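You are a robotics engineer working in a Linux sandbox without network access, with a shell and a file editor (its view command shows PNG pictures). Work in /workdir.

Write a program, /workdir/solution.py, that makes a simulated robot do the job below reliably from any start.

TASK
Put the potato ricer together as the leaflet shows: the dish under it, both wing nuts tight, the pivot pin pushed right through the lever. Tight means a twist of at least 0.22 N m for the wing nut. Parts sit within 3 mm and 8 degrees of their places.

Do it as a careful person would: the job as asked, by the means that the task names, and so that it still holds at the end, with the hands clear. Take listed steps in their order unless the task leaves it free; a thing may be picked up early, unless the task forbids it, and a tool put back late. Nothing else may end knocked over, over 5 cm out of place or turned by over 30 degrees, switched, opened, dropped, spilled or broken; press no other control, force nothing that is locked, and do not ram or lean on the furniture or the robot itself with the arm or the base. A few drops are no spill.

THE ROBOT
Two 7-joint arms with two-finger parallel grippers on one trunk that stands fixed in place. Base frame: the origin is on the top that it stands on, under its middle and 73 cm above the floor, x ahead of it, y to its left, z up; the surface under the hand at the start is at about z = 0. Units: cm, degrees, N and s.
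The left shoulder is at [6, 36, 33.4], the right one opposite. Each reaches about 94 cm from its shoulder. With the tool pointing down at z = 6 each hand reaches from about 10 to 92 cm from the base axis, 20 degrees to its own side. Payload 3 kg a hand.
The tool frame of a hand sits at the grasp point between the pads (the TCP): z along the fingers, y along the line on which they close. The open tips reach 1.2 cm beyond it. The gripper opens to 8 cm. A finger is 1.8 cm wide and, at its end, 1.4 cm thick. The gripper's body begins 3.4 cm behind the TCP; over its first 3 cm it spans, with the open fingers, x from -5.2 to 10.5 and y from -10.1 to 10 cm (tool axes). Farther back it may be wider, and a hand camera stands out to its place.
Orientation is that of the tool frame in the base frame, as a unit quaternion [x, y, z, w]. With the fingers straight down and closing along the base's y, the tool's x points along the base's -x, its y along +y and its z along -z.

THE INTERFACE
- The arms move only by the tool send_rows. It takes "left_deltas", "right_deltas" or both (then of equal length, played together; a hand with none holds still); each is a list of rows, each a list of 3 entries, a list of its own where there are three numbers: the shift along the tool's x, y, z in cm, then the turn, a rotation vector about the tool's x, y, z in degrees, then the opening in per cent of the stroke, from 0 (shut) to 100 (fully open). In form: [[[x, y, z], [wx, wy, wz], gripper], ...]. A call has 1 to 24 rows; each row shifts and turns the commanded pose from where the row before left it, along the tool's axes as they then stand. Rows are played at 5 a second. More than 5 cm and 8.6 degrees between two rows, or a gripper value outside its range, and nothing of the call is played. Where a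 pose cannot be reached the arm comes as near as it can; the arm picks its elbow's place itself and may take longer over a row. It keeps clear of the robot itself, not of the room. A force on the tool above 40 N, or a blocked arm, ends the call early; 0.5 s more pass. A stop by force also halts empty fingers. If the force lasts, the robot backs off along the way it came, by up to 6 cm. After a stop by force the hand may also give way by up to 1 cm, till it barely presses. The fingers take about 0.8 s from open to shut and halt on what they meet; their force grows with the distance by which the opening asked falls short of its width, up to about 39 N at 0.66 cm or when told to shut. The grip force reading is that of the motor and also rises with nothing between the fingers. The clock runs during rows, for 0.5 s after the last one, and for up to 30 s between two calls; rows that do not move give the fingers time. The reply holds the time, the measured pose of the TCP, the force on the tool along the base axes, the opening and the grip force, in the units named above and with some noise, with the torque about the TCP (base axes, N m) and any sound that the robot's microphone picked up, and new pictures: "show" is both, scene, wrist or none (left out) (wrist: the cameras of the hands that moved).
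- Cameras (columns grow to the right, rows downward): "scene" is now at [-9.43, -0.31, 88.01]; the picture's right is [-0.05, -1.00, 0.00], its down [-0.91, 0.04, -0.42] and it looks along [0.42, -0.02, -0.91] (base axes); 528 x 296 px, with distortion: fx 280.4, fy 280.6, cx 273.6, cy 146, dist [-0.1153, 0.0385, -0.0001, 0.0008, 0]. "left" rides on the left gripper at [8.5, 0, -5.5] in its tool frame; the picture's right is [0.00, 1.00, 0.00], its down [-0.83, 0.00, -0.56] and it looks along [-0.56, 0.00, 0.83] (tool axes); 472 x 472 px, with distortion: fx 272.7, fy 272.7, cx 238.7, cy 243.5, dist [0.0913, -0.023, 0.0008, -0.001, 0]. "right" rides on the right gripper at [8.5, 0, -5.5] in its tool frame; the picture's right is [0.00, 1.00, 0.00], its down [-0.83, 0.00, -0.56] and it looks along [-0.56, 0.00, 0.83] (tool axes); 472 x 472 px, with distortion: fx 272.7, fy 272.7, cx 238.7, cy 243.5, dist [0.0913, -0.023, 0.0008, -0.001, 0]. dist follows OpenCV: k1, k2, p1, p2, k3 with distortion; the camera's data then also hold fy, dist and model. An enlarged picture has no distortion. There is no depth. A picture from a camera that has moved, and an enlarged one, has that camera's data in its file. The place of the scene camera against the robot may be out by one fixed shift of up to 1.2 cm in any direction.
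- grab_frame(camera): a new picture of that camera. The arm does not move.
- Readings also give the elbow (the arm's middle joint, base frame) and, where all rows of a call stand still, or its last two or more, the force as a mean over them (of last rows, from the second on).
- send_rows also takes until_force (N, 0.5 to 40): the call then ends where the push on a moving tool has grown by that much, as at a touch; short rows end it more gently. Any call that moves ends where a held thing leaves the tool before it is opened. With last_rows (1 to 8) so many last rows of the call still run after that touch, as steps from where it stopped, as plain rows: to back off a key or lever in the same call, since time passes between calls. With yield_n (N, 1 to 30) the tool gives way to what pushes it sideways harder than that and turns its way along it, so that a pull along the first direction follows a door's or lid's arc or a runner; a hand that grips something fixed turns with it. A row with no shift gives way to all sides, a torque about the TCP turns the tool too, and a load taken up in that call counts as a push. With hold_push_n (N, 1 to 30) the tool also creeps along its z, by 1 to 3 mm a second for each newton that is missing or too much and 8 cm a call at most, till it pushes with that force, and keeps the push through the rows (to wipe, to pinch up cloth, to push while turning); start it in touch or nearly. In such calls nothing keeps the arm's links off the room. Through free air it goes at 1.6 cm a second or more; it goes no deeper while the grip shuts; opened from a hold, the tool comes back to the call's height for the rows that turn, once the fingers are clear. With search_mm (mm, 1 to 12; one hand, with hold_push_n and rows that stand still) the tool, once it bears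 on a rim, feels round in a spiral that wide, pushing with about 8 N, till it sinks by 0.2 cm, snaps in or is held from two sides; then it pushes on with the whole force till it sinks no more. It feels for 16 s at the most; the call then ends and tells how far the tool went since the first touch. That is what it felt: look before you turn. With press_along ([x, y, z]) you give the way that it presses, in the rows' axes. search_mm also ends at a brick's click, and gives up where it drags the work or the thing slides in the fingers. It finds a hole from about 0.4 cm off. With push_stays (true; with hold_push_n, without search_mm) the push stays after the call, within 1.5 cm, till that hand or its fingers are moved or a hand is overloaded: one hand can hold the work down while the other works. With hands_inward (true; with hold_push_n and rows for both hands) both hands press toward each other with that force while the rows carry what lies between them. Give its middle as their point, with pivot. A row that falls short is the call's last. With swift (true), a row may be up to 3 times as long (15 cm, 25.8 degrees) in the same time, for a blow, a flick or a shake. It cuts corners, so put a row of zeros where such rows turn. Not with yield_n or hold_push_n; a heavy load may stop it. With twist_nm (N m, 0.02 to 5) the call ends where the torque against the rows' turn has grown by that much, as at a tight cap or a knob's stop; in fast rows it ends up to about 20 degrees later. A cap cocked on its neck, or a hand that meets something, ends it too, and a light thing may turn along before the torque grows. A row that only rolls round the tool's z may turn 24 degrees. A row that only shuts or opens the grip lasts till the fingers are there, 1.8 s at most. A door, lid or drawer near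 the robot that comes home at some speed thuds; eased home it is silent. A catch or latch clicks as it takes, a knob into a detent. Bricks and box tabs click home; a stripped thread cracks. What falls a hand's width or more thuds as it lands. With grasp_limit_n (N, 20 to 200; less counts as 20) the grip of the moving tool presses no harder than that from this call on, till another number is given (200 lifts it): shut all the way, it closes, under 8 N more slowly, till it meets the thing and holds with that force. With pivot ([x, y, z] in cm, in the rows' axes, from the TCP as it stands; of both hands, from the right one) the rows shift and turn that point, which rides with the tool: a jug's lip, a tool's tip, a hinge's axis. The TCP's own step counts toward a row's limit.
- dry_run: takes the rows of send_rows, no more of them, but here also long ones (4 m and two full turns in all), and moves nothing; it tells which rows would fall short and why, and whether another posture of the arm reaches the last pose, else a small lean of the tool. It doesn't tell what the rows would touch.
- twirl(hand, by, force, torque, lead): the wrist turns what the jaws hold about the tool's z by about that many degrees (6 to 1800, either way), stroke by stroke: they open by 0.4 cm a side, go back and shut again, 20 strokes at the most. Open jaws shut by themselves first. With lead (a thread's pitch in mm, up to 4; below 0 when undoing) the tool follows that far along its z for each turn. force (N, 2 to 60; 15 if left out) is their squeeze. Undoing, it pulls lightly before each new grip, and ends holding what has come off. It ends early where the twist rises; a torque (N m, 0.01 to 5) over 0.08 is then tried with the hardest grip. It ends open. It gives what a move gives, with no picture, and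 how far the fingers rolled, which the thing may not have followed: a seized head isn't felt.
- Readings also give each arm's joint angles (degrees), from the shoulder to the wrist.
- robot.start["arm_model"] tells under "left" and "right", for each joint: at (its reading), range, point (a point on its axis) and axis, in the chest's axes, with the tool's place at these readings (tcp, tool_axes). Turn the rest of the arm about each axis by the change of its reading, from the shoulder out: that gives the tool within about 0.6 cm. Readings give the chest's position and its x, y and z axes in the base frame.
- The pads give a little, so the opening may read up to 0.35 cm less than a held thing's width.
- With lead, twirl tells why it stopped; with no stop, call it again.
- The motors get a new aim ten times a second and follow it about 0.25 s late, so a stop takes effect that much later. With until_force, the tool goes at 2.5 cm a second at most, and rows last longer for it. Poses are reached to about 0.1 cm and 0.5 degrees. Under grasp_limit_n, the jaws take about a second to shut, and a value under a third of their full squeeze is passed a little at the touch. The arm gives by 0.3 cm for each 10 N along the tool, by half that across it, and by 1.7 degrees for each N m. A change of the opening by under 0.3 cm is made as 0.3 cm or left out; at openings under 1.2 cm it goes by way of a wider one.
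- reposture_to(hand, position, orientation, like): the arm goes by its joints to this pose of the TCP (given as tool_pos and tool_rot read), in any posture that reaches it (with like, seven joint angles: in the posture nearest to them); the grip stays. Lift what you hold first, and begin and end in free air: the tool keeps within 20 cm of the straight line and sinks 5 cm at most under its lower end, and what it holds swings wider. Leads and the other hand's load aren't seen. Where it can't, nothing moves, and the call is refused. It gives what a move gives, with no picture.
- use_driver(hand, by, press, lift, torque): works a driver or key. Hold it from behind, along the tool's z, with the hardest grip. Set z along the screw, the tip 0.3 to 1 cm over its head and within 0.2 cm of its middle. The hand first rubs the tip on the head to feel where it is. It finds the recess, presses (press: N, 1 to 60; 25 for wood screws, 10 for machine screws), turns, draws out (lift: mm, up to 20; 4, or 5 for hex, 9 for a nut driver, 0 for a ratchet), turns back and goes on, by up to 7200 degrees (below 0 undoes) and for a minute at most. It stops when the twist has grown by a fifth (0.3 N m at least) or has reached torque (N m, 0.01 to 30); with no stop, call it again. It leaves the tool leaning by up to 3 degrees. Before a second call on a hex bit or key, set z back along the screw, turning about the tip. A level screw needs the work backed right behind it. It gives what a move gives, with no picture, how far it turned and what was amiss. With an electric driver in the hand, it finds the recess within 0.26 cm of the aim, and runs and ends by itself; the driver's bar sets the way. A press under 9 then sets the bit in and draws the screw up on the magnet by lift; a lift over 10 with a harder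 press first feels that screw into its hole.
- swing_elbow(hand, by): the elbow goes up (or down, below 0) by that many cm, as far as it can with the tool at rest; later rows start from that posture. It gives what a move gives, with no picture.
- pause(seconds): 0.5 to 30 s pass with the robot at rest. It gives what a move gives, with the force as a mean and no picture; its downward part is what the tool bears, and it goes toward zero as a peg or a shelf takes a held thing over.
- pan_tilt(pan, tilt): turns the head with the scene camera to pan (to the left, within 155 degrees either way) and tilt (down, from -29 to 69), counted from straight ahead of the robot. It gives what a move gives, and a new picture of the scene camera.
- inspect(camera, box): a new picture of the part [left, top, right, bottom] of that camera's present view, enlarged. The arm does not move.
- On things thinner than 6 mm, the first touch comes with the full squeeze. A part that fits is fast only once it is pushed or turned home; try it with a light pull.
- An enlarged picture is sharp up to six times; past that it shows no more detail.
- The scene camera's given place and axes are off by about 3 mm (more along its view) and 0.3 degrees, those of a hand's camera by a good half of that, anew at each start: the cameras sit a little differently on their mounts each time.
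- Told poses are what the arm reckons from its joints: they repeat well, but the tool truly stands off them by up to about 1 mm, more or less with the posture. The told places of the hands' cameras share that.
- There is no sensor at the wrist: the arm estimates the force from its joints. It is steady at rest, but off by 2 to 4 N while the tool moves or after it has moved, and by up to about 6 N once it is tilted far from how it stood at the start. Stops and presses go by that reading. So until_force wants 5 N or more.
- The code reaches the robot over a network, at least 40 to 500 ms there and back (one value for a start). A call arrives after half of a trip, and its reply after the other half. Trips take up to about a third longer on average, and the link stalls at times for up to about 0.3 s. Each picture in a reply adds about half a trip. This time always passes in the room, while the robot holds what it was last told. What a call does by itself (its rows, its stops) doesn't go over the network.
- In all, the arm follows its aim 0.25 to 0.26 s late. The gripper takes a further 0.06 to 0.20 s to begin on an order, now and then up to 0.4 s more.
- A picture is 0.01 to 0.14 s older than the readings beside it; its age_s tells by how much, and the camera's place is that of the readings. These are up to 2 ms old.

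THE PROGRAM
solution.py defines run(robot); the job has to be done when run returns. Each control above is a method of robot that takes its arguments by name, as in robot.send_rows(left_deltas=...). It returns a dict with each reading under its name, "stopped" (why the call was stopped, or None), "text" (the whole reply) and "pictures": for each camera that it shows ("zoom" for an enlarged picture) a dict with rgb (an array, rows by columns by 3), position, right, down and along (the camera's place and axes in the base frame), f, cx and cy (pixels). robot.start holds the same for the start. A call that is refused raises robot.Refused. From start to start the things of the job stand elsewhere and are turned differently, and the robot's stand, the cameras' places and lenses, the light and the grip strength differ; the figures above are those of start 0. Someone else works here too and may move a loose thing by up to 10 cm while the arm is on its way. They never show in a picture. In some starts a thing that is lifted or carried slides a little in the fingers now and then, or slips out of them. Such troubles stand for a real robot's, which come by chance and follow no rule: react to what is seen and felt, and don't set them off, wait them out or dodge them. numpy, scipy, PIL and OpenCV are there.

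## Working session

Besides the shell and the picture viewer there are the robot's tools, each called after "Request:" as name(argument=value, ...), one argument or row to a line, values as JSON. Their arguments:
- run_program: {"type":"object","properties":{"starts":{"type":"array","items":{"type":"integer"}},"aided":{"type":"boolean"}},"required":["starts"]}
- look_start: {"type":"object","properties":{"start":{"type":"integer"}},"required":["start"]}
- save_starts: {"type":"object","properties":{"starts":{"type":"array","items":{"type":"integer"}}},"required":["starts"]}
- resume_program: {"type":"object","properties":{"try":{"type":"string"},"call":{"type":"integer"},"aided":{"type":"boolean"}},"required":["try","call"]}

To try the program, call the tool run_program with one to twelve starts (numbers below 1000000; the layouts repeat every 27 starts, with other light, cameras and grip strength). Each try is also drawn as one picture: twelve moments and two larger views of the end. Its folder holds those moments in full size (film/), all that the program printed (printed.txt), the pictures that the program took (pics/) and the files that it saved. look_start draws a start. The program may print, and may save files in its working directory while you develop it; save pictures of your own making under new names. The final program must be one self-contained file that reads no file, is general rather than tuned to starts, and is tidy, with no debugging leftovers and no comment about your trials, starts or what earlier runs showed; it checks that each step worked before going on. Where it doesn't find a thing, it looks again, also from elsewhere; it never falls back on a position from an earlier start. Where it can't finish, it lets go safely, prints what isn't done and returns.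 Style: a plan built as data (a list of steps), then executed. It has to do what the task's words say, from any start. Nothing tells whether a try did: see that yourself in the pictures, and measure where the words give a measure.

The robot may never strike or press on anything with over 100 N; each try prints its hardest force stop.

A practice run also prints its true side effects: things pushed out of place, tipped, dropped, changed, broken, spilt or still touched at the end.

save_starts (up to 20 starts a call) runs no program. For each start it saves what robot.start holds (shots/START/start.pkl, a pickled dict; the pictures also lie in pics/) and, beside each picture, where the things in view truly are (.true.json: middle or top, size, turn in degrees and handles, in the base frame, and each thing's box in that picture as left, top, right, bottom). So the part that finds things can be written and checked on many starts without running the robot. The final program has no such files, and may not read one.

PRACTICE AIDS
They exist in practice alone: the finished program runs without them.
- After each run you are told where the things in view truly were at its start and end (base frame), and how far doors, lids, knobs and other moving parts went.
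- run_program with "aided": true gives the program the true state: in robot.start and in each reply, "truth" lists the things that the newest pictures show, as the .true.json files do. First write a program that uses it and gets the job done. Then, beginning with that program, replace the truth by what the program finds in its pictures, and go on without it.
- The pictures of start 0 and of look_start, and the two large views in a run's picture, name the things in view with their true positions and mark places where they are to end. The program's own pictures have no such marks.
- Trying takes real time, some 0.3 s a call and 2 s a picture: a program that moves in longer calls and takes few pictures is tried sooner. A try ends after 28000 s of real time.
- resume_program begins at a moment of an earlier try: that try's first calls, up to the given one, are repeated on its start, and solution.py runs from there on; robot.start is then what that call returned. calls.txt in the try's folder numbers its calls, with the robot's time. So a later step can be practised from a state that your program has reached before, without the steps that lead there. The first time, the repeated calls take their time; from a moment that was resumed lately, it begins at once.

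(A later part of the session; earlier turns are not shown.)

```bash
cd /workdir; cat dev/src/c_arm.py dev/src/d_space.py
```

```text
# ---------------------------------------------------------------- the arms' geometry

SIDES = ("left", "right")
MIRROR = {"left": np.array([1.0, -1.0, 1.0]), "right": np.ones(3)}
SHOULDER = np.array([6.0, -36.0, 33.4])
UPPER_ARM = np.array([8.25, 0, 31.6])
FOREARM = np.array([-8.25, 0, 38.4])
WRIST = np.array([-8.8, 0, 20.7])
JOINT_LOW = np.array([-164, -99, -164, 6, -164, -33, -209.0])
JOINT_HIGH = np.array([164, 99, 164, 174, 164, 179, 119.0])
FULL_OPENING = 8.0
DOWN = turn(Y, 180)
MOUNT = frame((8.5, 0, -5.5), np.array([[0, 1, 0], [-0.8268, 0, -0.5625], [-0.5625, 0, 0.8268]]).T)

# Balls that cover each link, as (x, y, z, radius) in the link's frame.
LINK_BALLS = [np.array(balls, float) for balls in (
    [(0, 0, -19, 6.5), (0, -1.5, -11, 6.5), (0, 1.5, -11, 6.5), (0, -6.5, -1, 6.7), (0, 6.5, -1, 6.7)],
    [(0, -3, 8, 7), (0, 3, 8, 7), (0, 0, 17, 6.5)],
    [(-5, -2, -7, 7), (-5, 2, -7, 7), (0, -5.5, 0, 6.5), (0, 5.5, 0, 6.5)],
    [(-6, -2, 5, 7), (-6, 2, 5, 7), (-8.25, 0, 14, 6.5)],
    [(0, -2, -17, 6.5), (0, 2, -17, 6.5), (0, -6, -9, 5.5), (0, 6, -9, 5.5), (0, -7, 0, 5.5), (0, 7, 0, 5.5)],
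    [(0, 0, 0, 6), (-8.8, 0, -2, 6), (-8.8, 0, 5, 5.5)],
    [(0, -6, -7, 5.5), (0, 6, -7, 5.5), (0, 0, -7, 6), (8.5, 0, -7, 3), (0, -3.5, -1, 4), (0, 3.5, -1, 4)])]
BALL_RADII = np.vstack(LINK_BALLS)[:, 3]
COLUMN, LIMB, FOREARM_BALLS = slice(0, 8), slice(8, -6), slice(15, -6)
HAND_BOXES = [((-2.1, 2.1), (-10.2, 10.2), (-5, -3.4)), ((-3.2, 3.2), (-10.3, 10.3), (-10.5, -5)),
              ((-5.3, 0), (-1.8, 1.8), (-8, -4.3)), ((7.6, 10.9), (-1.5, 1.5), (-8.2, -4.7)),
              ((3, 8.5), (-1.2, 1.2), (-10, -6.3)), ((-4.5, 4.5), (-4.5, 4.5), (-17, -10.5)),
              ((-2.5, 2.5), (-10, 10), (-15.7, -11.3))]
FINGER_BOXES = [(0.95, 1.45, (-0.7, 1.2)), (1.05, 2.0, (-1.5, -0.7)), (1.1, 2.7, (-3.4, -1.5))]
HEAD = np.array([-10.0, 0, 88, 12])

# The mast of the head, facing ahead, and the feet of the arms.
FIXTURES = Model(
    [Tube(0, 4.8, 0, 3.2, None), Tube(0, 3.7, 3.2, 8.6, None), block((-10.5, 7.3), (-2.5, 2.5), (8.6, 10.8)),
     block((-1.6, 1.6), (-1.6, 1.6), (0, 55), pose=shift(-0.3, 0, 10.6) @ turn(Y, -9))]
    + [shape for y in (-36, 36) for shape in (
        Tube(0, 7, 0, 12, None, shift(6, y)), block((-9.5, 11), (y - 9.9, y + 9.9), (0, 2.5)),
        block((-9, 7), (y - 7.5, y + 7.5), (2.5, 9)))])


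def finger_boxes(opening):
    return [((-half, half), sorted((side * opening / 2, side * (opening / 2 + thick))), zs)
            for side in (-1, 1) for half, thick, zs in FINGER_BOXES]


def link_frames(joints):
    """Origins and axes of the seven links of a right arm; the last is the tool frame."""
    axes = list(itertools.accumulate(
        (rotation(axis, joints[..., index]) for index, axis in enumerate((Z, Y, Z, Y, Z, Y, Z))), np.matmul))
    elbow = SHOULDER + axes[2] @ UPPER_ARM
    wrist = elbow + axes[3] @ FOREARM
    shoulder = np.broadcast_to(SHOULDER, elbow.shape)
    return [shoulder, shoulder, elbow, elbow, wrist, wrist, wrist + axes[5] @ WRIST], axes


def mirrored(side, pose):
    signs = np.r_[MIRROR[side], 1]
    return pose * signs * signs[:, None]


def tool_pose(side, joints):
    origins, axes = link_frames(joints)
    return mirrored(side, frame(origins[-1], axes[-1]))


def ball_centres(side, joints):
    return MIRROR[side] * np.concatenate(
        [origin[..., None, :] + balls[:, :3] @ np.swapaxes(axes, -1, -2)
         for origin, axes, balls in zip(*link_frames(joints), LINK_BALLS)], -2)


def joint_margin(joints):
    return np.minimum(joints - JOINT_LOW, JOINT_HIGH - joints).min(-1)


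def postures(side, pose, rolls=np.arange(-207.0, 119, 3)):
    """All the postures that reach a pose, sampled over the angle of the last joint."""
    pose = mirrored(side, pose)
    hand = pose[:3, :3] @ rotation(Z, -rolls)
    span = np.einsum("nij,ni->nj", hand, SHOULDER - pose[:3, 3] + hand @ WRIST)
    upper, fore = length(UPPER_ARM), length(FOREARM)
    cosine = (length(span) ** 2 - upper ** 2 - fore ** 2) / (2 * upper * fore)
    bend = np.degrees(np.arccos(cosine.clip(-1, 1)) + np.arctan2(UPPER_ARM[0], UPPER_ARM[2])
                      - np.arctan2(FOREARM[0], FOREARM[2]))
    back = -(FOREARM + UPPER_ARM @ rotation(Y, bend))
    sine = -span[:, 1] / back[:, 0]
    possible = (np.abs(cosine) < 1) & (np.abs(sine) <= 1)
    found = []
    for flip, lean in itertools.product((1, -1), repeat=2):
        cos = flip * np.sqrt(1 - sine.clip(-1, 1) ** 2)
        spin = np.degrees(np.arctan2(sine, cos))
        pitch = np.degrees(np.arctan2(back[:, 0] * cos, back[:, 2]) - np.arctan2(span[:, 0], span[:, 2]))
        pitch = (pitch + 90) % 360 - 90
        arm = hand @ rotation(Y, -pitch) @ rotation(Z, -spin) @ rotation(Y, -bend)
        first = np.degrees([np.arctan2(lean * arm[:, 1, 2], lean * arm[:, 0, 2]),
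                            lean * np.arccos(arm[:, 2, 2].clip(-1, 1)),
                            np.arctan2(lean * arm[:, 2, 1], -lean * arm[:, 2, 0])])
        found.append(np.c_[first.T, bend, spin, pitch, rolls][possible])
    found = np.vstack(found)
    return found[joint_margin(found) > 0]


# ---------------------------------------------------------------- room to move

REST = np.array([0.3, -71.5, -13.2, 132.7, -6, 132.5, 20.4])
HAND_MARGIN = 0.35
ARM_MARGIN = 1.5
ROUTE_MARGIN = 3.0
JOINT_MARGIN = 7.0
WALL_BEHIND_LEAFLET = 18.0
CLEAR_HEIGHT = 25.0

Way = namedtuple("Way", "cost side poses posture")


def cheapest(options):
    return min(filter(None, options), key=lambda option: option.cost, default=None)


class Thing:
    """A part of the kit, and where it was last seen or put."""

    def __init__(self, name, pose, model=None):
        self.name, self.model, self.pose = name, model or MODELS[name], pose
        self.fitted = self.lost = False

    def cloud(self):
        return carry(self.pose, self.model.cloud)

    def alike(self, pose):
        """The poses in which the part is placed just as it is in this one."""
        return [pose @ turn(Z, yaw) for yaw in range(0, 360, 360 // (self.model.symmetry or 18))]

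    def nearest(self, pose, to):
        """Of the poses that are like this one, the one nearest to another."""
        yaw = yaw_of(inverse(pose) @ to)
        period = 360 / (self.model.symmetry or 3600)
        return pose @ turn(Z, period * round(yaw / period))


class Room:
    """What is known of the table and of the arms."""

    def __init__(self):
        self.things = []
        self.clutter = self.unusable = np.zeros((0, 3))
        self.joints = {}
        self.mishaps = []

    def named(self, name):
        return [thing for thing in self.things if thing.name == name]

    @property
    def stand(self):
        return self.named("stand")[0]

    @property
    def leaflet(self):
        return self.named("leaflet")[0]

    def put(self, thing, pose):
        """Note where a part is, with all that is fitted to it; what was taken for clutter there was the part itself."""
        if thing.name == "stand":
            pose = thing.nearest(pose, thing.pose)
            for each in self.fitted():
                each.pose = pose @ inverse(thing.pose) @ each.pose
        thing.pose, thing.lost = pose, False
        self.clutter = self.clutter[cKDTree(thing.cloud()[:, :2]).query(self.clutter[:, :2])[0] > 2.2]

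    def fitted(self):
        return [thing for thing in self.things if thing.fitted]

    def loose(self):
        return [thing for thing in self.things if thing.name in GRIPS and not thing.fitted]

    def present(self, *but):
        return [thing for thing in self.things if not thing.lost and thing not in but]

    def wall_gap(self, points):
        """The wall is taken to stand close behind the leaflet."""
        if not self.named("leaflet"):
            return np.full(points.shape[:-1], np.inf)
        return WALL_BEHIND_LEAFLET - carry(inverse(self.leaflet.pose), points)[..., 1]

    def screens(self, eye):
        """Balls that cover what of the arms may hide something from a camera."""
        balls = np.vstack([np.c_[ball_centres(side, self.joints[side]), BALL_RADII] for side in SIDES])
        return balls[length(balls[:, :3] - eye) > balls[:, 3] + 12]


def other(side):
    return SIDES[1 - SIDES.index(side)]


def ball_gap(centres, radii, others, other_radii):
    return (length(centres[..., :, None, :] - others[..., None, :, :]) - radii[:, None] - other_radii).min((-1, -2))


def corners(boxes):
    return np.array([corner for box in boxes for corner in itertools.product(*box)])


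def tip_height(pose, opening):
    return carry(pose, corners(finger_boxes(opening)))[:, 2].min()


def box_gap(boxes, points):
    """Distance from each point to the nearest of some axis-parallel boxes."""
    boxes = np.array(boxes)
    return length(np.maximum(boxes[..., 0] - points[:, None], points[:, None] - boxes[..., 1]).clip(0)).min(1)


class Space:
    """The room that one arm has while the other one rests, or stays where it is."""

    def __init__(self, room, side, skip=(), other_rests=True):
        self.room, self.side = room, side
        self.points = np.vstack([room.clutter, FIXTURES.cloud] + [thing.cloud() for thing in room.present(*skip)])
        self.tree = cKDTree(self.points)
        joints = REST if other_rests else room.joints[other(side)]
        self.balls = np.vstack([HEAD, np.c_[ball_centres(other(side), joints), BALL_RADII]])

    def point_gap(self, points):
        """Distance of points from the table, the wall and the things."""
        things = self.tree.query(points, distance_upper_bound=16)[0]
        return np.minimum(things, np.minimum(points[..., 2], self.room.wall_gap(points)))

    def hand_gap(self, pose, opening):
        boxes = HAND_BOXES + finger_boxes(opening)
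        body = carry(pose, corners(HAND_BOXES))
        near = self.points[self.tree.query_ball_point(carry(pose, -6 * Z), 19)]
        robot = box_gap(boxes, carry(inverse(pose), self.balls[:, :3])) - self.balls[:, 3]
        return min(box_gap(boxes, carry(inverse(pose), near)).min(initial=5), robot.min() - 0.5,
                   body[:, 2].min(), self.room.wall_gap(body).min(), 5 if tip_height(pose, opening) > 0 else 0)

    def arm_gap(self, joints, whole=False):
        """Room left in each posture for the arm, or for the whole of arm and hand."""
        centres = ball_centres(self.side, joints)
        free, far = (slice(8, None), slice(15, None)) if whole else (LIMB, FOREARM_BALLS)
        room = (self.point_gap(centres[..., free, :]) - BALL_RADII[free]).min(-1)
        robot = ball_gap(centres[..., free, :], BALL_RADII[free], self.balls[:, :3], self.balls[:, 3])
        own = ball_gap(centres[..., far, :], BALL_RADII[far], centres[..., COLUMN, :], BALL_RADII[COLUMN])
        return np.minimum(room, np.minimum(robot, own + ARM_MARGIN))

    def own_hand_gap(self, pose, joints):
        """Room between the hand and its own arm's column, in each posture."""
        column = carry(inverse(pose), ball_centres(self.side, joints)[:, COLUMN].reshape(-1, 3))
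        return (box_gap(HAND_BOXES, column).reshape(len(joints), -1) - BALL_RADII[COLUMN]).min(1)

    def follow(self, poses, opening):
        """The best way to go through tool poses in straight lines, or None."""
        chain, margin, hand = [], np.inf, np.inf
        for pose in poses[::-1]:
            hand = min(hand, self.hand_gap(pose, opening))
            if hand < HAND_MARGIN:
                return None
        for pose in poses:
            found = postures(self.side, pose)
            found = found[joint_margin(found) > JOINT_MARGIN]
            if not len(found):
                return None
            if chain:
                jumps = length(chain[-1][:, None] - found)
                found = found[jumps.argmin(1)]
                size, angle = apart(poses[len(chain) - 1], pose)
                margin = np.where(jumps.min(1) < 20 + 5 * size + 1.5 * angle, margin, 0)
            chain.append(found)
            margin = np.minimum(margin, joint_margin(found))
        elbow = link_frames(chain[0])[0][2][:, 2]
        cost = (np.clip(30 - margin, 0, None) ** 2 / 25 + np.clip(52 - elbow, 0, None) / 2
                + np.abs(chain[0][:, [0, 2, 4]]).sum(1) / 30 + 4 * np.clip(1.5 - hand, 0, None) ** 2)
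        cost += np.abs(chain[0] - self.room.joints[self.side]).max(1) / 30 + self.bad_luck(poses[-1])
        order = [index for index in np.argsort(cost) if margin[index] > JOINT_MARGIN]
        keep = order[:8] + order[8::1 + len(order) // 16]
        if not keep:
            return None
        gap = np.min([np.minimum(self.arm_gap(found[keep]), self.own_hand_gap(pose, found[keep]))
                      for pose, found in zip(poses, chain)], 0)
        cost = np.where(gap > ARM_MARGIN, cost[keep] + np.clip(6 - gap, 0, None) ** 2 / 2, np.inf)
        return Way(cost.min(), self.side, poses, chain[0][keep[cost.argmin()]]) if np.isfinite(cost.min()) else None

    def bad_luck(self, pose):
        """An extra cost for a pose like one in which this hand has failed before."""
        return 15 * sum(side == self.side and np.less(apart(pose, failed), (2.5, 25)).all()
                        for side, failed in self.room.mishaps)

    def from_above(self, ends, hover, opening):
        """The best way down to one of some tool poses, by way of a pose that much higher; or None."""
        ways = []
        for end in ends:
            poses = [shift(z=hover) @ end, end]
            way = self.follow(poses, opening)
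            if way:
                higher = shift(z=max(hover + 3, CLEAR_HEIGHT - end[2, 3])) @ end
                ways += [way._replace(cost=way.cost + 5), self.follow([higher] + poses, opening)]
        return cheapest(ways)

    def sweep_gap(self, joints, load):
        """Room left in each posture for the arm, the hand and the points of what it holds; a low hand has less."""
        origins, axes = link_frames(joints)
        gaps = [self.arm_gap(joints, whole=True), ROUTE_MARGIN + (origins[-1][:, 2] - CLEAR_HEIGHT + 3) / 4]
        if len(load):
            held = (origins[-1][:, None] + load * MIRROR[self.side] @ np.swapaxes(axes[-1], 1, 2)) * MIRROR[self.side]
            column, none = ball_centres(self.side, joints)[:, COLUMN], np.zeros(len(load))
            gaps += [self.point_gap(held).min(1), ball_gap(held, none, column, BALL_RADII[COLUMN]),
                     ball_gap(held, none, self.balls[:, :3], self.balls[:, 3])]
        return np.min(gaps, 0)

    def leg_is_clear(self, start, end, load, gaining=False):
        """Whether the joints can go straight from start to end, the tool staying near its own straight line.
        A tight spot may only be left, or come to unless the leg has to gain room."""
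        travel = np.abs(end - start).max()
        share = np.linspace(0, 1, 3 + int(travel / 4))
        joints = start + share[:, None] * (end - start)
        tool = link_frames(joints)[0][-1]
        straying = length(tool - tool[0] - share[:, None] * (tool[-1] - tool[0])).max()
        if straying > 16 or tool[:, 2].min() < min(tool[0, 2], tool[-1, 2]) - 3.5:
            return False
        gap = self.sweep_gap(joints, load)
        wanted = np.minimum(gap[0] + share * travel / 15, np.inf if gaining else gap[-1] + (1 - share) * travel / 15)
        return bool((gap >= np.minimum(ROUTE_MARGIN, wanted - 0.3)).all())

    def waypoints(self, start, end):
        """Postures to try on the way between two others: first likely ones, then any."""
        found = [REST]
        for share, rise, pull in itertools.product((0, 0.5, 1), (10, 20), (0, 0.6)):
            joints = start + share * (end - start)
            pose = tool_pose(self.side, joints)
            out = (pose[:3, 3] - SHOULDER * MIRROR[self.side]) * (1, 1, 0)
            options = postures(self.side, frame(unit(out) * (45 - length(out)) * pull + rise * Z) @ pose)
            found += sorted(options, key=lambda each: length(each - joints))[:1]
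        chance = np.random.default_rng(len(self.room.mishaps))
        found += [chance.normal(middle, 30) for _ in range(250) for middle in (start, end, REST)]
        return [start] + [joints.clip(JOINT_LOW + JOINT_MARGIN, JOINT_HIGH - JOINT_MARGIN) for joints in found]

    def grow(self, tree, target, load):
        """Extend the nearest of some paths toward a posture, as far as there is room: the new path."""
        path = tree[length(np.array([each[-1] for each in tree]) - target).argmin()]
        for joints in np.linspace(path[-1], target, 2 + int(np.abs(target - path[-1]).max() / 20))[1:]:
            if not self.leg_is_clear(path[-1], joints, load, gaining=True):
                break
            path = path + [joints]
            tree.append(path)
        return path

    def route(self, start, end, load):
        """The postures by way of which the arm gets from start to end."""
        if self.leg_is_clear(start, end, load):
            return [end]
        trees = [[start]], [[end]]
        for target, (first, second) in itertools.product(self.waypoints(start, end), (trees[::-1], trees)):
            there = self.grow(first, target, load)
            back = self.grow(second, there[-1], load)
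            if np.allclose(there[-1], back[-1]):
                path, route = (there + back[-2::-1])[::1 if first is trees[0] else -1], []
                while len(path) > 1:
                    reachable = (index for index in range(len(path) - 1, 1, -1)
                                 if self.leg_is_clear(path[0], path[index], load))
                    path = path[next(reachable, 1):]
                    route.append(path[0])
                return route
        raise Trouble(f"no free way for the {self.side} arm")
```

```bash
cd /workdir; cat dev/src/e_view.py dev/src/f_find.py
```

```text
# ---------------------------------------------------------------- pictures

class View:
    """A picture, its camera, and what of the robot stands in its way."""

    def __init__(self, picture, pose=None, balls=np.zeros((0, 4)), hand=()):
        self.rgb = picture["rgb"].astype(np.float32)
        axes = np.array([picture[key] for key in ("right", "down", "along")]).T
        self.pose = frame(picture["position"], axes) if pose is None else pose
        self.focus = np.array([picture["f"], picture.get("fy", picture["f"])])
        self.centre = np.array([picture["cx"], picture["cy"]])
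        self.distortion = picture.get("dist")
        self.size = np.array(self.rgb.shape[1::-1])
        self.blank = self.rgb.max(-1) < 0
        self.balls, self.hand = balls, hand
        self.maps = {}

    @property
    def eye(self):
        return self.pose[:3, 3]

    def scale(self, point):
        """Pixels to the cm at a point."""
        return self.focus[0] / max(1.0, (point - self.eye) @ self.pose[:3, 2])

    def project(self, points):
        local = (points - self.eye) @ self.pose[:3, :3]
        slopes = local[..., :2] / np.maximum(local[..., 2:], 1e-3)
        if self.distortion is not None:
            square = np.minimum((slopes ** 2).sum(-1, keepdims=True), 2.5)
            slopes = slopes * (1 + self.distortion[0] * square + self.distortion[1] * square ** 2)
        return self.centre + self.focus * slopes

    def read(self, image, pixels):
        """The values of a map of this picture at the nearest pixels."""
        pixels = np.rint(pixels).astype(int).clip(0, self.size - 1)
        return image[pixels[..., 1], pixels[..., 0]]

    def sample(self, pixels):
        pixels = pixels.astype(np.float32)
        return cv2.remap(self.rgb, pixels[..., 0], pixels[..., 1], cv2.INTER_LINEAR, borderMode=cv2.BORDER_REPLICATE)

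    def shows(self, points, things=()):
        """Which points lie in the picture, with neither the robot nor one of the things before them."""
        pixels = self.project(points)
        seen = ((pixels >= 3) & (pixels <= self.size - 4)).all(-1) & ~self.read(self.blank, pixels)
        rays = self.eye - points
        for x, y, z, radius in self.balls:
            share = ((((x, y, z) - points) * rays).sum(-1) / (rays ** 2).sum(-1)).clip(0, 1)
            seen &= length(points + share[:, None] * rays - (x, y, z)) > radius
        seen &= ~touches(self.hand, points, rays, 0)
        for thing in things:
            seen &= ~touches(thing.model.shapes, carry(inverse(thing.pose), points), rays @ thing.pose[:3, :3], -0.02)
        return seen

    def open(self):
        """The pixels through which the table is not hidden by the robot."""
        if "open" not in self.maps:
            pixels = grid(*(np.arange(0, size, 4) + 1.5 for size in self.size[::-1]))[:, ::-1]
            seen = self.shows(self.on_table(pixels)).reshape(len(range(0, self.size[1], 4)), -1)
            self.maps["open"] = seen.repeat(4, 0).repeat(4, 1)[:self.size[1], :self.size[0]]
        return self.maps["open"]

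    def on_table(self, pixels):
        rays = np.c_[(pixels - self.centre) / self.focus, np.ones(len(pixels))] @ self.pose[:3, :3].T
        return self.eye + rays * (self.eye[2] / np.maximum(-rays[:, 2:], 1e-3))

    def grain(self, blur):
        """The direction of the edge at each pixel as a complex number of twice its angle, near 0 where there is none."""
        blur = max(0.8, round(2 * blur) / 2)
        if blur not in self.maps:
            width = min(2.5, 0.5 + 0.4 * blur)
            smooth = cv2.GaussianBlur(self.rgb, (0, 0), width)
            slope = cv2.Sobel(smooth, cv2.CV_32F, 1, 0) + 1j * cv2.Sobel(smooth, cv2.CV_32F, 0, 1)
            steep = np.sqrt((np.abs(slope) ** 2).sum(-1)) + 1e-3
            ridge = (steep - 0.8 * cv2.GaussianBlur(steep, (0, 0), 3.5 * width)).clip(0) ** 2
            floor = (1.2 * np.median(steep[~self.blank][::7]) + 8 / width) ** 2
            grain = (slope ** 2).sum(-1) / steep ** 2 * ridge / (ridge + floor) * ~self.blank
            grain = cv2.GaussianBlur(grain.real, (0, 0), 0.6 * blur) + 1j * cv2.GaussianBlur(grain.imag, (0, 0), 0.6 * blur)
            self.maps[blur] = grain / np.hypot(np.abs(grain), 0.45 * width / blur)
        return self.maps[blur]

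    def paint(self, name):
        """Which pixels could be of this colour or pattern."""
        if name not in self.maps:
            red, green, blue = np.moveaxis(np.log(cv2.GaussianBlur(self.rgb, (0, 0), 1) + 10), -1, 0)
            scale = np.clip(self.scale(self.on_table(self.size[None] / 2)[0]), 3, 100)
            coarse = cv2.resize(self.rgb.max(-1).clip(0, 255).astype(np.uint8), None, fx=1 / scale, fy=1 / scale)
            bright = np.maximum(red, blue) - np.log(cv2.resize(cv2.medianBlur(coarse, 13), tuple(self.size)) + 10.0)
            grey = (np.abs(red - green - 0.05) < 0.25) & (np.abs(blue - green + 0.2) < 0.28)
            grain = self.grain(1)
            busy = cv2.blur(np.abs(grain), (int(7 * scale),) * 2)
            local = cv2.blur(np.dstack([np.abs(grain), grain.real, grain.imag]), (int(1.5 * scale),) * 2)
            self.maps.update(red=red - green > 0.5, blue=blue - red > 0.05, black=grey & (bright < -0.55),
                             brass=(blue - green < -0.7) & (red - green < 0.5), grey=grey, print=grey & (busy > 0.12),
                             holes=local[..., 0] - length(local[..., 1:]) > 0.15)
        return self.maps[name]

    def covered(self, things, grow):
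        """The pixels taken up by things, and those within grow cm of them."""
        mask = np.zeros(self.blank.shape, np.uint8)
        for thing in things:
            width = 1 + int(2 * grow * self.scale(thing.pose[:3, 3]))
            for shape in thing.model.shapes:
                pixels = self.project(carry(thing.pose @ shape.pose, shape.edges(1e3 * Z, 0.7)[:, :3]))
                hull = cv2.convexHull(pixels.clip(-5e3, 5e3).round().astype(np.int32))
                cv2.fillConvexPoly(mask, hull, 1)
                cv2.polylines(mask, [hull], True, 1, width)
        return mask > 0


def plan_view(tiles, low, high, scale):
    """Pictures taken from one place, joined into one that looks straight down on the table from there."""
    eye = tiles[0].eye
    columns, rows = np.arange(high[1], low[1], -1 / scale), np.arange(high[0], low[0], -1 / scale)
    view = View(dict(rgb=np.zeros((len(rows), len(columns), 3)), position=eye, right=-Y, down=-X, along=-Z,
                     f=scale * eye[2], cx=(high[1] - eye[1]) * scale, cy=(high[0] - eye[0]) * scale),
                balls=tiles[0].balls, hand=tiles[0].hand)
    weights = np.zeros(view.blank.shape, np.float32)
    for tile in tiles:
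        tile_lens, own_lens = (np.array([[each.focus[0], 0, each.centre[0]], [0, each.focus[1], each.centre[1]], Z])
                               for each in (tile, view))
        warp = tile_lens @ tile.pose[:3, :3].T @ view.pose[:3, :3] @ np.linalg.inv(own_lens)
        pixels = grid(*(np.arange(size) for size in tile.blank.shape)).reshape(*tile.blank.shape, 2)
        ramp = np.minimum(pixels, np.array(tile.blank.shape) - 1 - pixels).min(-1).clip(0, 25).astype(np.float32)
        rgb, weight = (cv2.warpPerspective(image, warp, tuple(view.size), flags=cv2.INTER_LINEAR | cv2.WARP_INVERSE_MAP)
                       for image in (tile.rgb, ramp))
        shared = (weights > 0) & (weight > 0)
        if shared.sum() > 200:
            rgb *= np.median(view.rgb[shared] / weights[shared, None] / (rgb[shared] + 0.5), axis=0)
        view.rgb += weight[..., None] * rgb
        weights += weight
    view.low, view.high = np.array(low), np.array(high)
    view.rgb /= np.maximum(weights, 1e-6)[..., None]
    view.blank = cv2.dilate(np.uint8(weights == 0), np.ones((7, 7))) > 0
    return view


# ---------------------------------------------------------------- fitting a part to a picture

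class Outline:
    """The edges of a thing that a picture can show."""

    def __init__(self, view, thing, others=(), spacing=5):
        self.view = view
        self.scale = view.scale(carry(thing.pose, thing.model.middle))
        points, directions = thing.model.edges(carry(inverse(thing.pose), view.eye), max(0.1, spacing / self.scale))
        seen = view.shows(carry(thing.pose, points), [each for each in others if each is not thing])
        self.points, self.directions = points[seen], directions[seen]
        self.share = seen.sum() / max(1, len(seen))

    def project(self, pose):
        """Pixels, unit normals and weights of the edge points; edges that run along the view count little."""
        pixels = self.view.project(carry(pose, self.points))
        along = (self.view.project(carry(pose, self.points + 0.01 * self.directions)) - pixels) / 0.01
        return pixels, unit(along)[:, ::-1] * (1, -1), np.minimum(1, length(along) / self.scale)

    def agreement(self, pose, blur=1.0, shifts=np.zeros((1, 3))):
        """How well the picture's edges follow the outline, from 0 to 1, for each shift of the pose."""
        _, normals, weights = self.project(pose)
        pixels = self.view.project(carry(pose, self.points) + shifts[:, None])
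        found = self.view.read(self.view.grain(blur), pixels)
        return (found @ (weights * (normals[:, 0] - 1j * normals[:, 1]) ** 2)).real / max(weights.sum(), 1e-6)

    def search(self, pose, reach):
        """The best pose within a reach along the part's x, y and z and in degrees about its z."""
        arc = np.radians(length(self.points[:, :2]).max())
        reach = np.multiply(reach, (1, 1, 1, arc))
        while True:
            step = max(reach.max() / 7, 1.2 / self.scale)
            *offsets, arcs = [step * np.arange(-count, count + 1) for count in np.round(reach / step)]
            shifts = grid(*offsets) @ pose[:3, :3].T
            turned = [pose @ turn(Z, yaw) for yaw in arcs / arc]
            scores = np.array([self.agreement(each, 0.7 * step * self.scale, shifts) for each in turned])
            which, where = np.unravel_index(scores.argmax(), scores.shape)
            pose = frame(shifts[where]) @ turned[which]
            if step < max(0.08, 2.5 / self.scale):
                return pose
            reach = np.minimum(reach, 1.5 * step)

    def crossings(self, pose, stride):
        """Where the picture has edges across each edge point, in cm, and how clear they are."""
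        pixels, normals, weights = self.project(pose)
        across = np.arange(-9, 10)[:, None] * stride * self.scale * normals[:, None]
        profile = sum(self.view.sample(pixels[:, None] + across + side * normals[:, None, ::-1] * (1, -1))
                      for side in (-2, -1, 0, 1, 2)) / 5
        slope = length(profile[:, 2:] - profile[:, :-2])
        before, here, after = slope[:, :-2], slope[:, 1:-1], slope[:, 2:]
        places = np.arange(-7, 8) + ((after - before) / np.maximum(4 * here - 2 * before - 2 * after, 1e-6)).clip(-0.5, 0.5)
        floor = 3 * np.percentile(slope, 25) + 2
        clear = here ** 2 / (here ** 2 + floor ** 2) * np.sqrt(here / (here.max(1, keepdims=True) + 1e-6))
        rates = np.array([((self.view.project(carry(pose @ twist(0.01 * step), self.points)) - pixels) * normals).sum(1)
                          for step in np.eye(6)]).T / 0.01 / self.scale
        return places * stride, clear * ((here >= before) & (here > after)), weights, rates

    def refine(self, pose, expected, doubt):
        """The pose that fits best, given the standard deviations of the expected one."""
        stride = max(0.018, 0.7 / self.scale)
        prior = np.diag(1 / np.square(doubt))
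        for widths in ((5, 4, 3, 3), (3, 2.5, 2, 2, 1.6, 1.6)):
            places, clear, weights, rates = self.crossings(pose, stride)
            offset, step = untwist(inverse(expected) @ pose), np.zeros(6)
            for width in widths:
                votes = clear * np.exp(-0.5 * ((places - (rates @ step)[:, None]) / (width * stride)) ** 2)
                total = votes.sum(1) + 1e-9
                trust = weights * total / (total + 0.15) * 15 / len(weights) / (1.5 * stride) ** 2
                information = rates.T @ (trust[:, None] * rates)
                step = np.linalg.solve(information + prior,
                                       rates.T @ (trust * (votes * places).sum(1) / total) - prior @ offset)
            pose = pose @ twist(step)
        return pose


# ---------------------------------------------------------------- finding parts

Match = namedtuple("Match", "score pose")
NO_MATCH = Match(0.0, None)
ON_TABLE = np.array([1, 1, 0.15, 0.3, 0.3, 6])
CLUTTER_HEIGHT = 7.0


def best(matches):
    return max(matches, key=lambda match: match.score, default=NO_MATCH)


def fit(view, thing, others, reach, doubt):
    """The thing's pose in a picture, and how well the picture bears it out, from 0 to 1."""
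    model, trial = thing.model, Thing(thing.name, thing.pose, thing.model)
    for settle in (lambda: outline.search(trial.pose, reach), lambda: outline.refine(trial.pose, thing.pose, doubt)):
        outline = Outline(view, trial, [each for each in others if each is not thing])
        if len(outline.points) < 8:
            return Match(0.0, thing.pose)
        trial.pose = settle()
    points = trial.cloud()
    seen = view.shows(points, [each for each in others if each is not thing] + [trial])
    colours = [view.read(view.paint(paint), view.project(points[seen & (model.paints == paint)]))
               for paint in {shape.paint for shape in model.shapes[:2]}]
    colour = min([each.mean() for each in colours if len(each)], default=0.5)
    agreement = outline.agreement(trial.pose, 0.8 + 0.03 * outline.scale)[0]
    return Match(agreement * min(1, 0.2 + 1.5 * colour) * min(1, 0.3 + outline.share), trial.pose)


def fit_resting(view, thing, others, distance, angle):
    """The same for a part that rests on the table, within a distance and a turn of where it is thought to be."""
    rest, model = min(attitudes(thing.name), key=lambda each: length(each[0][2, :3] - thing.pose[2, :3]))
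    lying = Thing(thing.name, level(thing.pose @ inverse(rest)), model)
    score, pose = fit(view, lying, [each for each in others if each is not thing],
                      (distance, distance, 0, angle * bool(model.symmetry)), ON_TABLE)
    return Match(score, level(pose) @ rest)


def scan(view, model, known, count):
    """The poses on the table where a plan view looks most like the top of a part."""
    scale = view.scale(np.zeros(3))
    step = max(model.radius / 14, 2 / scale)
    points, directions = model.edges(1e3 * Z, 2.5 * step)
    top = ~touches(model.shapes, points + 0.1 * Z, 0 * points + 99 * Z, 0.02) & (np.abs(directions[:, 2]) < 0.9)
    points, directions = points[top], directions[top]
    patch = model.cloud[model.paints == model.paints[0]]
    patch = patch[::1 + len(patch) // 16]
    bare = view.open() & ~view.covered(known, 0.2)
    grain, painted = view.grain(0.7 * step * scale) * bare, view.paint(model.paints[0]) & bare
    detail = np.abs(view.grain(1)) * bare
    spots = grid(*(np.arange(low, high, step) for low, high in zip(view.low, view.high)), [0])
    pixels, size = view.project(spots + model.middle[2] * Z), (int(2 * model.radius * scale),) * 2
    busy, coloured = (view.read(cv2.boxFilter(np.float32(each), -1, size, normalize=False), pixels) / scale
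                      for each in (detail, painted))
    sweep = 360 / model.symmetry if model.symmetry else 1
    yaws = spaced(0, sweep, np.degrees(1.7 * step / model.radius))
    spots = spots[(busy > 0.3 * len(points) * step) & (coloured > model.radius * scale / 2)]
    scores = np.zeros((len(spots), len(yaws)))
    for index, yaw in enumerate(yaws):
        edge, ahead, inside, outside = (each @ rotation(Z, yaw).T for each in (
            points, points + 0.01 * directions, patch, model.surroundings[::2]))
        likely = view.read(painted, view.project(inside + spots[:, None])).mean(1) > 0.25
        here = spots[likely, None]
        pixels = view.project(edge + here)
        along = unit(view.project(ahead + here) - pixels)
        match = (view.read(grain, pixels) * (along[..., 1] + 1j * along[..., 0]) ** 2).real.mean(1)
        around = 1 - view.read(detail, view.project(outside + here)).mean(1)
        scores[likely, index] = match / (0.4 + 0.6 * view.read(bare, pixels).mean(1)) * around ** (6 / model.radius)
    poses = []
    while len(poses) < count and scores.size and scores.max() > 0:
        where, which = np.unravel_index(scores.argmax(), scores.shape)
        poses.append(flat(*spots[where, :2], yaws[which]))
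        turned = np.abs((yaws - yaws[which] + sweep / 2) % sweep - sweep / 2)
        scores[np.ix_(length(spots - spots[where]) < model.radius, (turned < 60) | (model.symmetry != 1))] = 0
    return poses, step


def specks(view, known, count):
    """The spots where a plan view shows something small and grey by itself, with sharp edges in all directions."""
    def spread(image, size):
        return cv2.GaussianBlur(np.float32(image), (0, 0), size * scale)

    scale = view.scale(np.zeros(3))
    grey = np.log(cv2.GaussianBlur(view.rgb, (0, 0), 0.8).sum(-1) + 30)
    slope = cv2.Sobel(grey, cv2.CV_32F, 1, 0) + 1j * cv2.Sobel(grey, cv2.CV_32F, 0, 1)
    slope *= view.open() & ~view.covered(known, 0.6)
    grain = slope ** 2 / (np.abs(slope) + 1e-6)
    near, wide = (spread(np.abs(slope), size) - np.hypot(spread(grain.real, size), spread(grain.imag, size))
                  for size in (0.7, 2.5))
    strength = near / (wide + 0.05) * np.minimum(1, 5 * spread(view.paint("grey"), 0.7))
    peaks = np.argwhere((strength == cv2.dilate(strength, np.ones((int(4 * scale),) * 2))) & (strength > 0.1))
    spots = view.on_table(peaks[np.argsort(-strength[tuple(peaks.T)])[:count], ::-1])
    return spots + (view.eye - spots) / view.eye[2]


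def turned_starts(name, spot, ways):
    """A part at a spot on the table in all the ways in which it can lie, roughly."""
    return [Thing(name, flat(*spot[:2], yaw) @ rest) for rest, model in ways
            for yaw in range(0, 360 // (model.symmetry or 360), 36)]


def isolation(view, thing, known):
    """How bare the table is round a thing, from 0 to 1."""
    band = view.covered([thing], 2) & ~view.covered([thing, *known], 0.7) & view.open()
    return 1 - np.abs(view.grain(1)[band]).sum() / (1 + band.sum())


def overlaps(thing, others):
    own = thing.cloud()[:, :2]
    taken = [FIXTURES.cloud[FIXTURES.cloud[:, 2] < 4, :2]] + [each.cloud()[:, :2] for each in others]
    return any((cKDTree(first).query(second, distance_upper_bound=0.5)[0] < 0.5).mean() > 0.3
               for points in taken for first, second in ((own, points), (points, own)))


def rate(view, starts, known, distance, angle):
    """How well a plan view bears out a part that lies by itself on the table, near one of some poses."""
    score, pose = best(fit_resting(view, thing, known, distance, angle) for thing in starts)
    found = Thing(starts[0].name, pose)
    return Match(score * isolation(view, found, known) ** min(3, 12 / found.model.radius), pose)


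def candidates(view, name, known, ways):
    """Where a plan view may show a part, resting in one of some ways, apart from the known things."""
    found = []
    if name == "nut":
        found += [rate(view, turned_starts(name, spot, ways), known, 1.4, 20) for spot in specks(view, known, 4)]
    else:
        for rest, model in ways:
            poses, step = scan(view, model, known, 4)
            found += [rate(view, [Thing(name, pose @ rest)], known, 1.5 * step, np.degrees(2 * step / model.radius))
                      for pose in poses]
    return [match for match in found if not overlaps(Thing(name, match.pose), known)]


def confirm(views, thing, known):
    """How well all the views that show its place bear out a part; those from near by count most."""
    weights = [view.shows(thing.cloud(), known).mean() ** 2 * 40 / view.eye[2] for view in views]
    votes, pose = 0.0, None
    for index in np.argsort(weights)[::-1]:
        view, weight = views[index], weights[index]
        if weight > 0.05:
            distance = 1.5 if pose is None or view.eye[2] > 60 else 0.5
            start = thing if pose is None else Thing(thing.name, pose)
            match = rate(view, [start], known, distance, 30 / thing.model.radius)
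            votes, pose = votes + weight * match.score, match.pose if pose is None else pose
    return Match(votes / (sum(weights) + 0.15), thing.pose if pose is None else pose)


def identify(views, name, known, ways, likelihood):
    """The place that the views bear out best for a part, given how likely each place is beforehand."""
    def weighed(match):
        return Match(match.score * likelihood(match.pose), match.pose)

    found = sorted((weighed(match) for view in views for match in candidates(view, name, known, ways)),
                   key=lambda match: -match.score)
    chosen = []
    for match in found:
        gaps = [apart(match.pose, each.nearest(each.pose, match.pose)) for each in chosen]
        if match.score > 0.4 * found[0].score and not any(np.less(gap, (1.5, 15)).all() for gap in gaps):
            chosen.append(Thing(name, match.pose))
    rated = [weighed(confirm(views, each, known)) for each in chosen[:6]]
    print("identify", name, " ".join("%.2f@%.0f,%.0f/%.0f" % (m.score, *m.pose[:2, 3], tilt_of(m.pose)) for m in sorted(rated, key=lambda m: -m.score)[:3]))  # DEBUG
    return best(rated)


def chart(views, things):
    """Points that stand for whatever else is on the table, and the spots where nothing can be put down."""
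    xs, ys = np.arange(-10.0, 76), np.arange(-90.0, 91)
    cells = grid(xs, ys, [0])
    plain, busy, beside = np.zeros((3, len(cells)), bool)
    for view in views:
        marked = (np.abs(view.grain(1)) > 0.6) | ~view.paint("grey") | view.paint("black")
        seen, pixels = view.shows(cells), view.project(cells)
        known = view.covered(things, 1.8)
        marked = view.read(cv2.blur(np.float32(marked & ~known & view.open()), (19, 19)) > 0.12, pixels)
        known = view.read(known, pixels)
        plain |= seen & ~marked & ~known
        busy |= seen & marked & ~known
        beside |= seen & view.read(view.covered([each for each in things if each.name != "leaflet"], 1.8), pixels)
    busy = cv2.morphologyEx(np.uint8(busy & ~plain).reshape(len(xs), -1), cv2.MORPH_OPEN, np.ones((3, 3))).ravel() > 0
    clutter = [cells[busy] + height * Z for height in np.arange(CLUTTER_HEIGHT, 0, -2)]
    return np.vstack(clutter), cells[busy | ~(plain | beside)]
```

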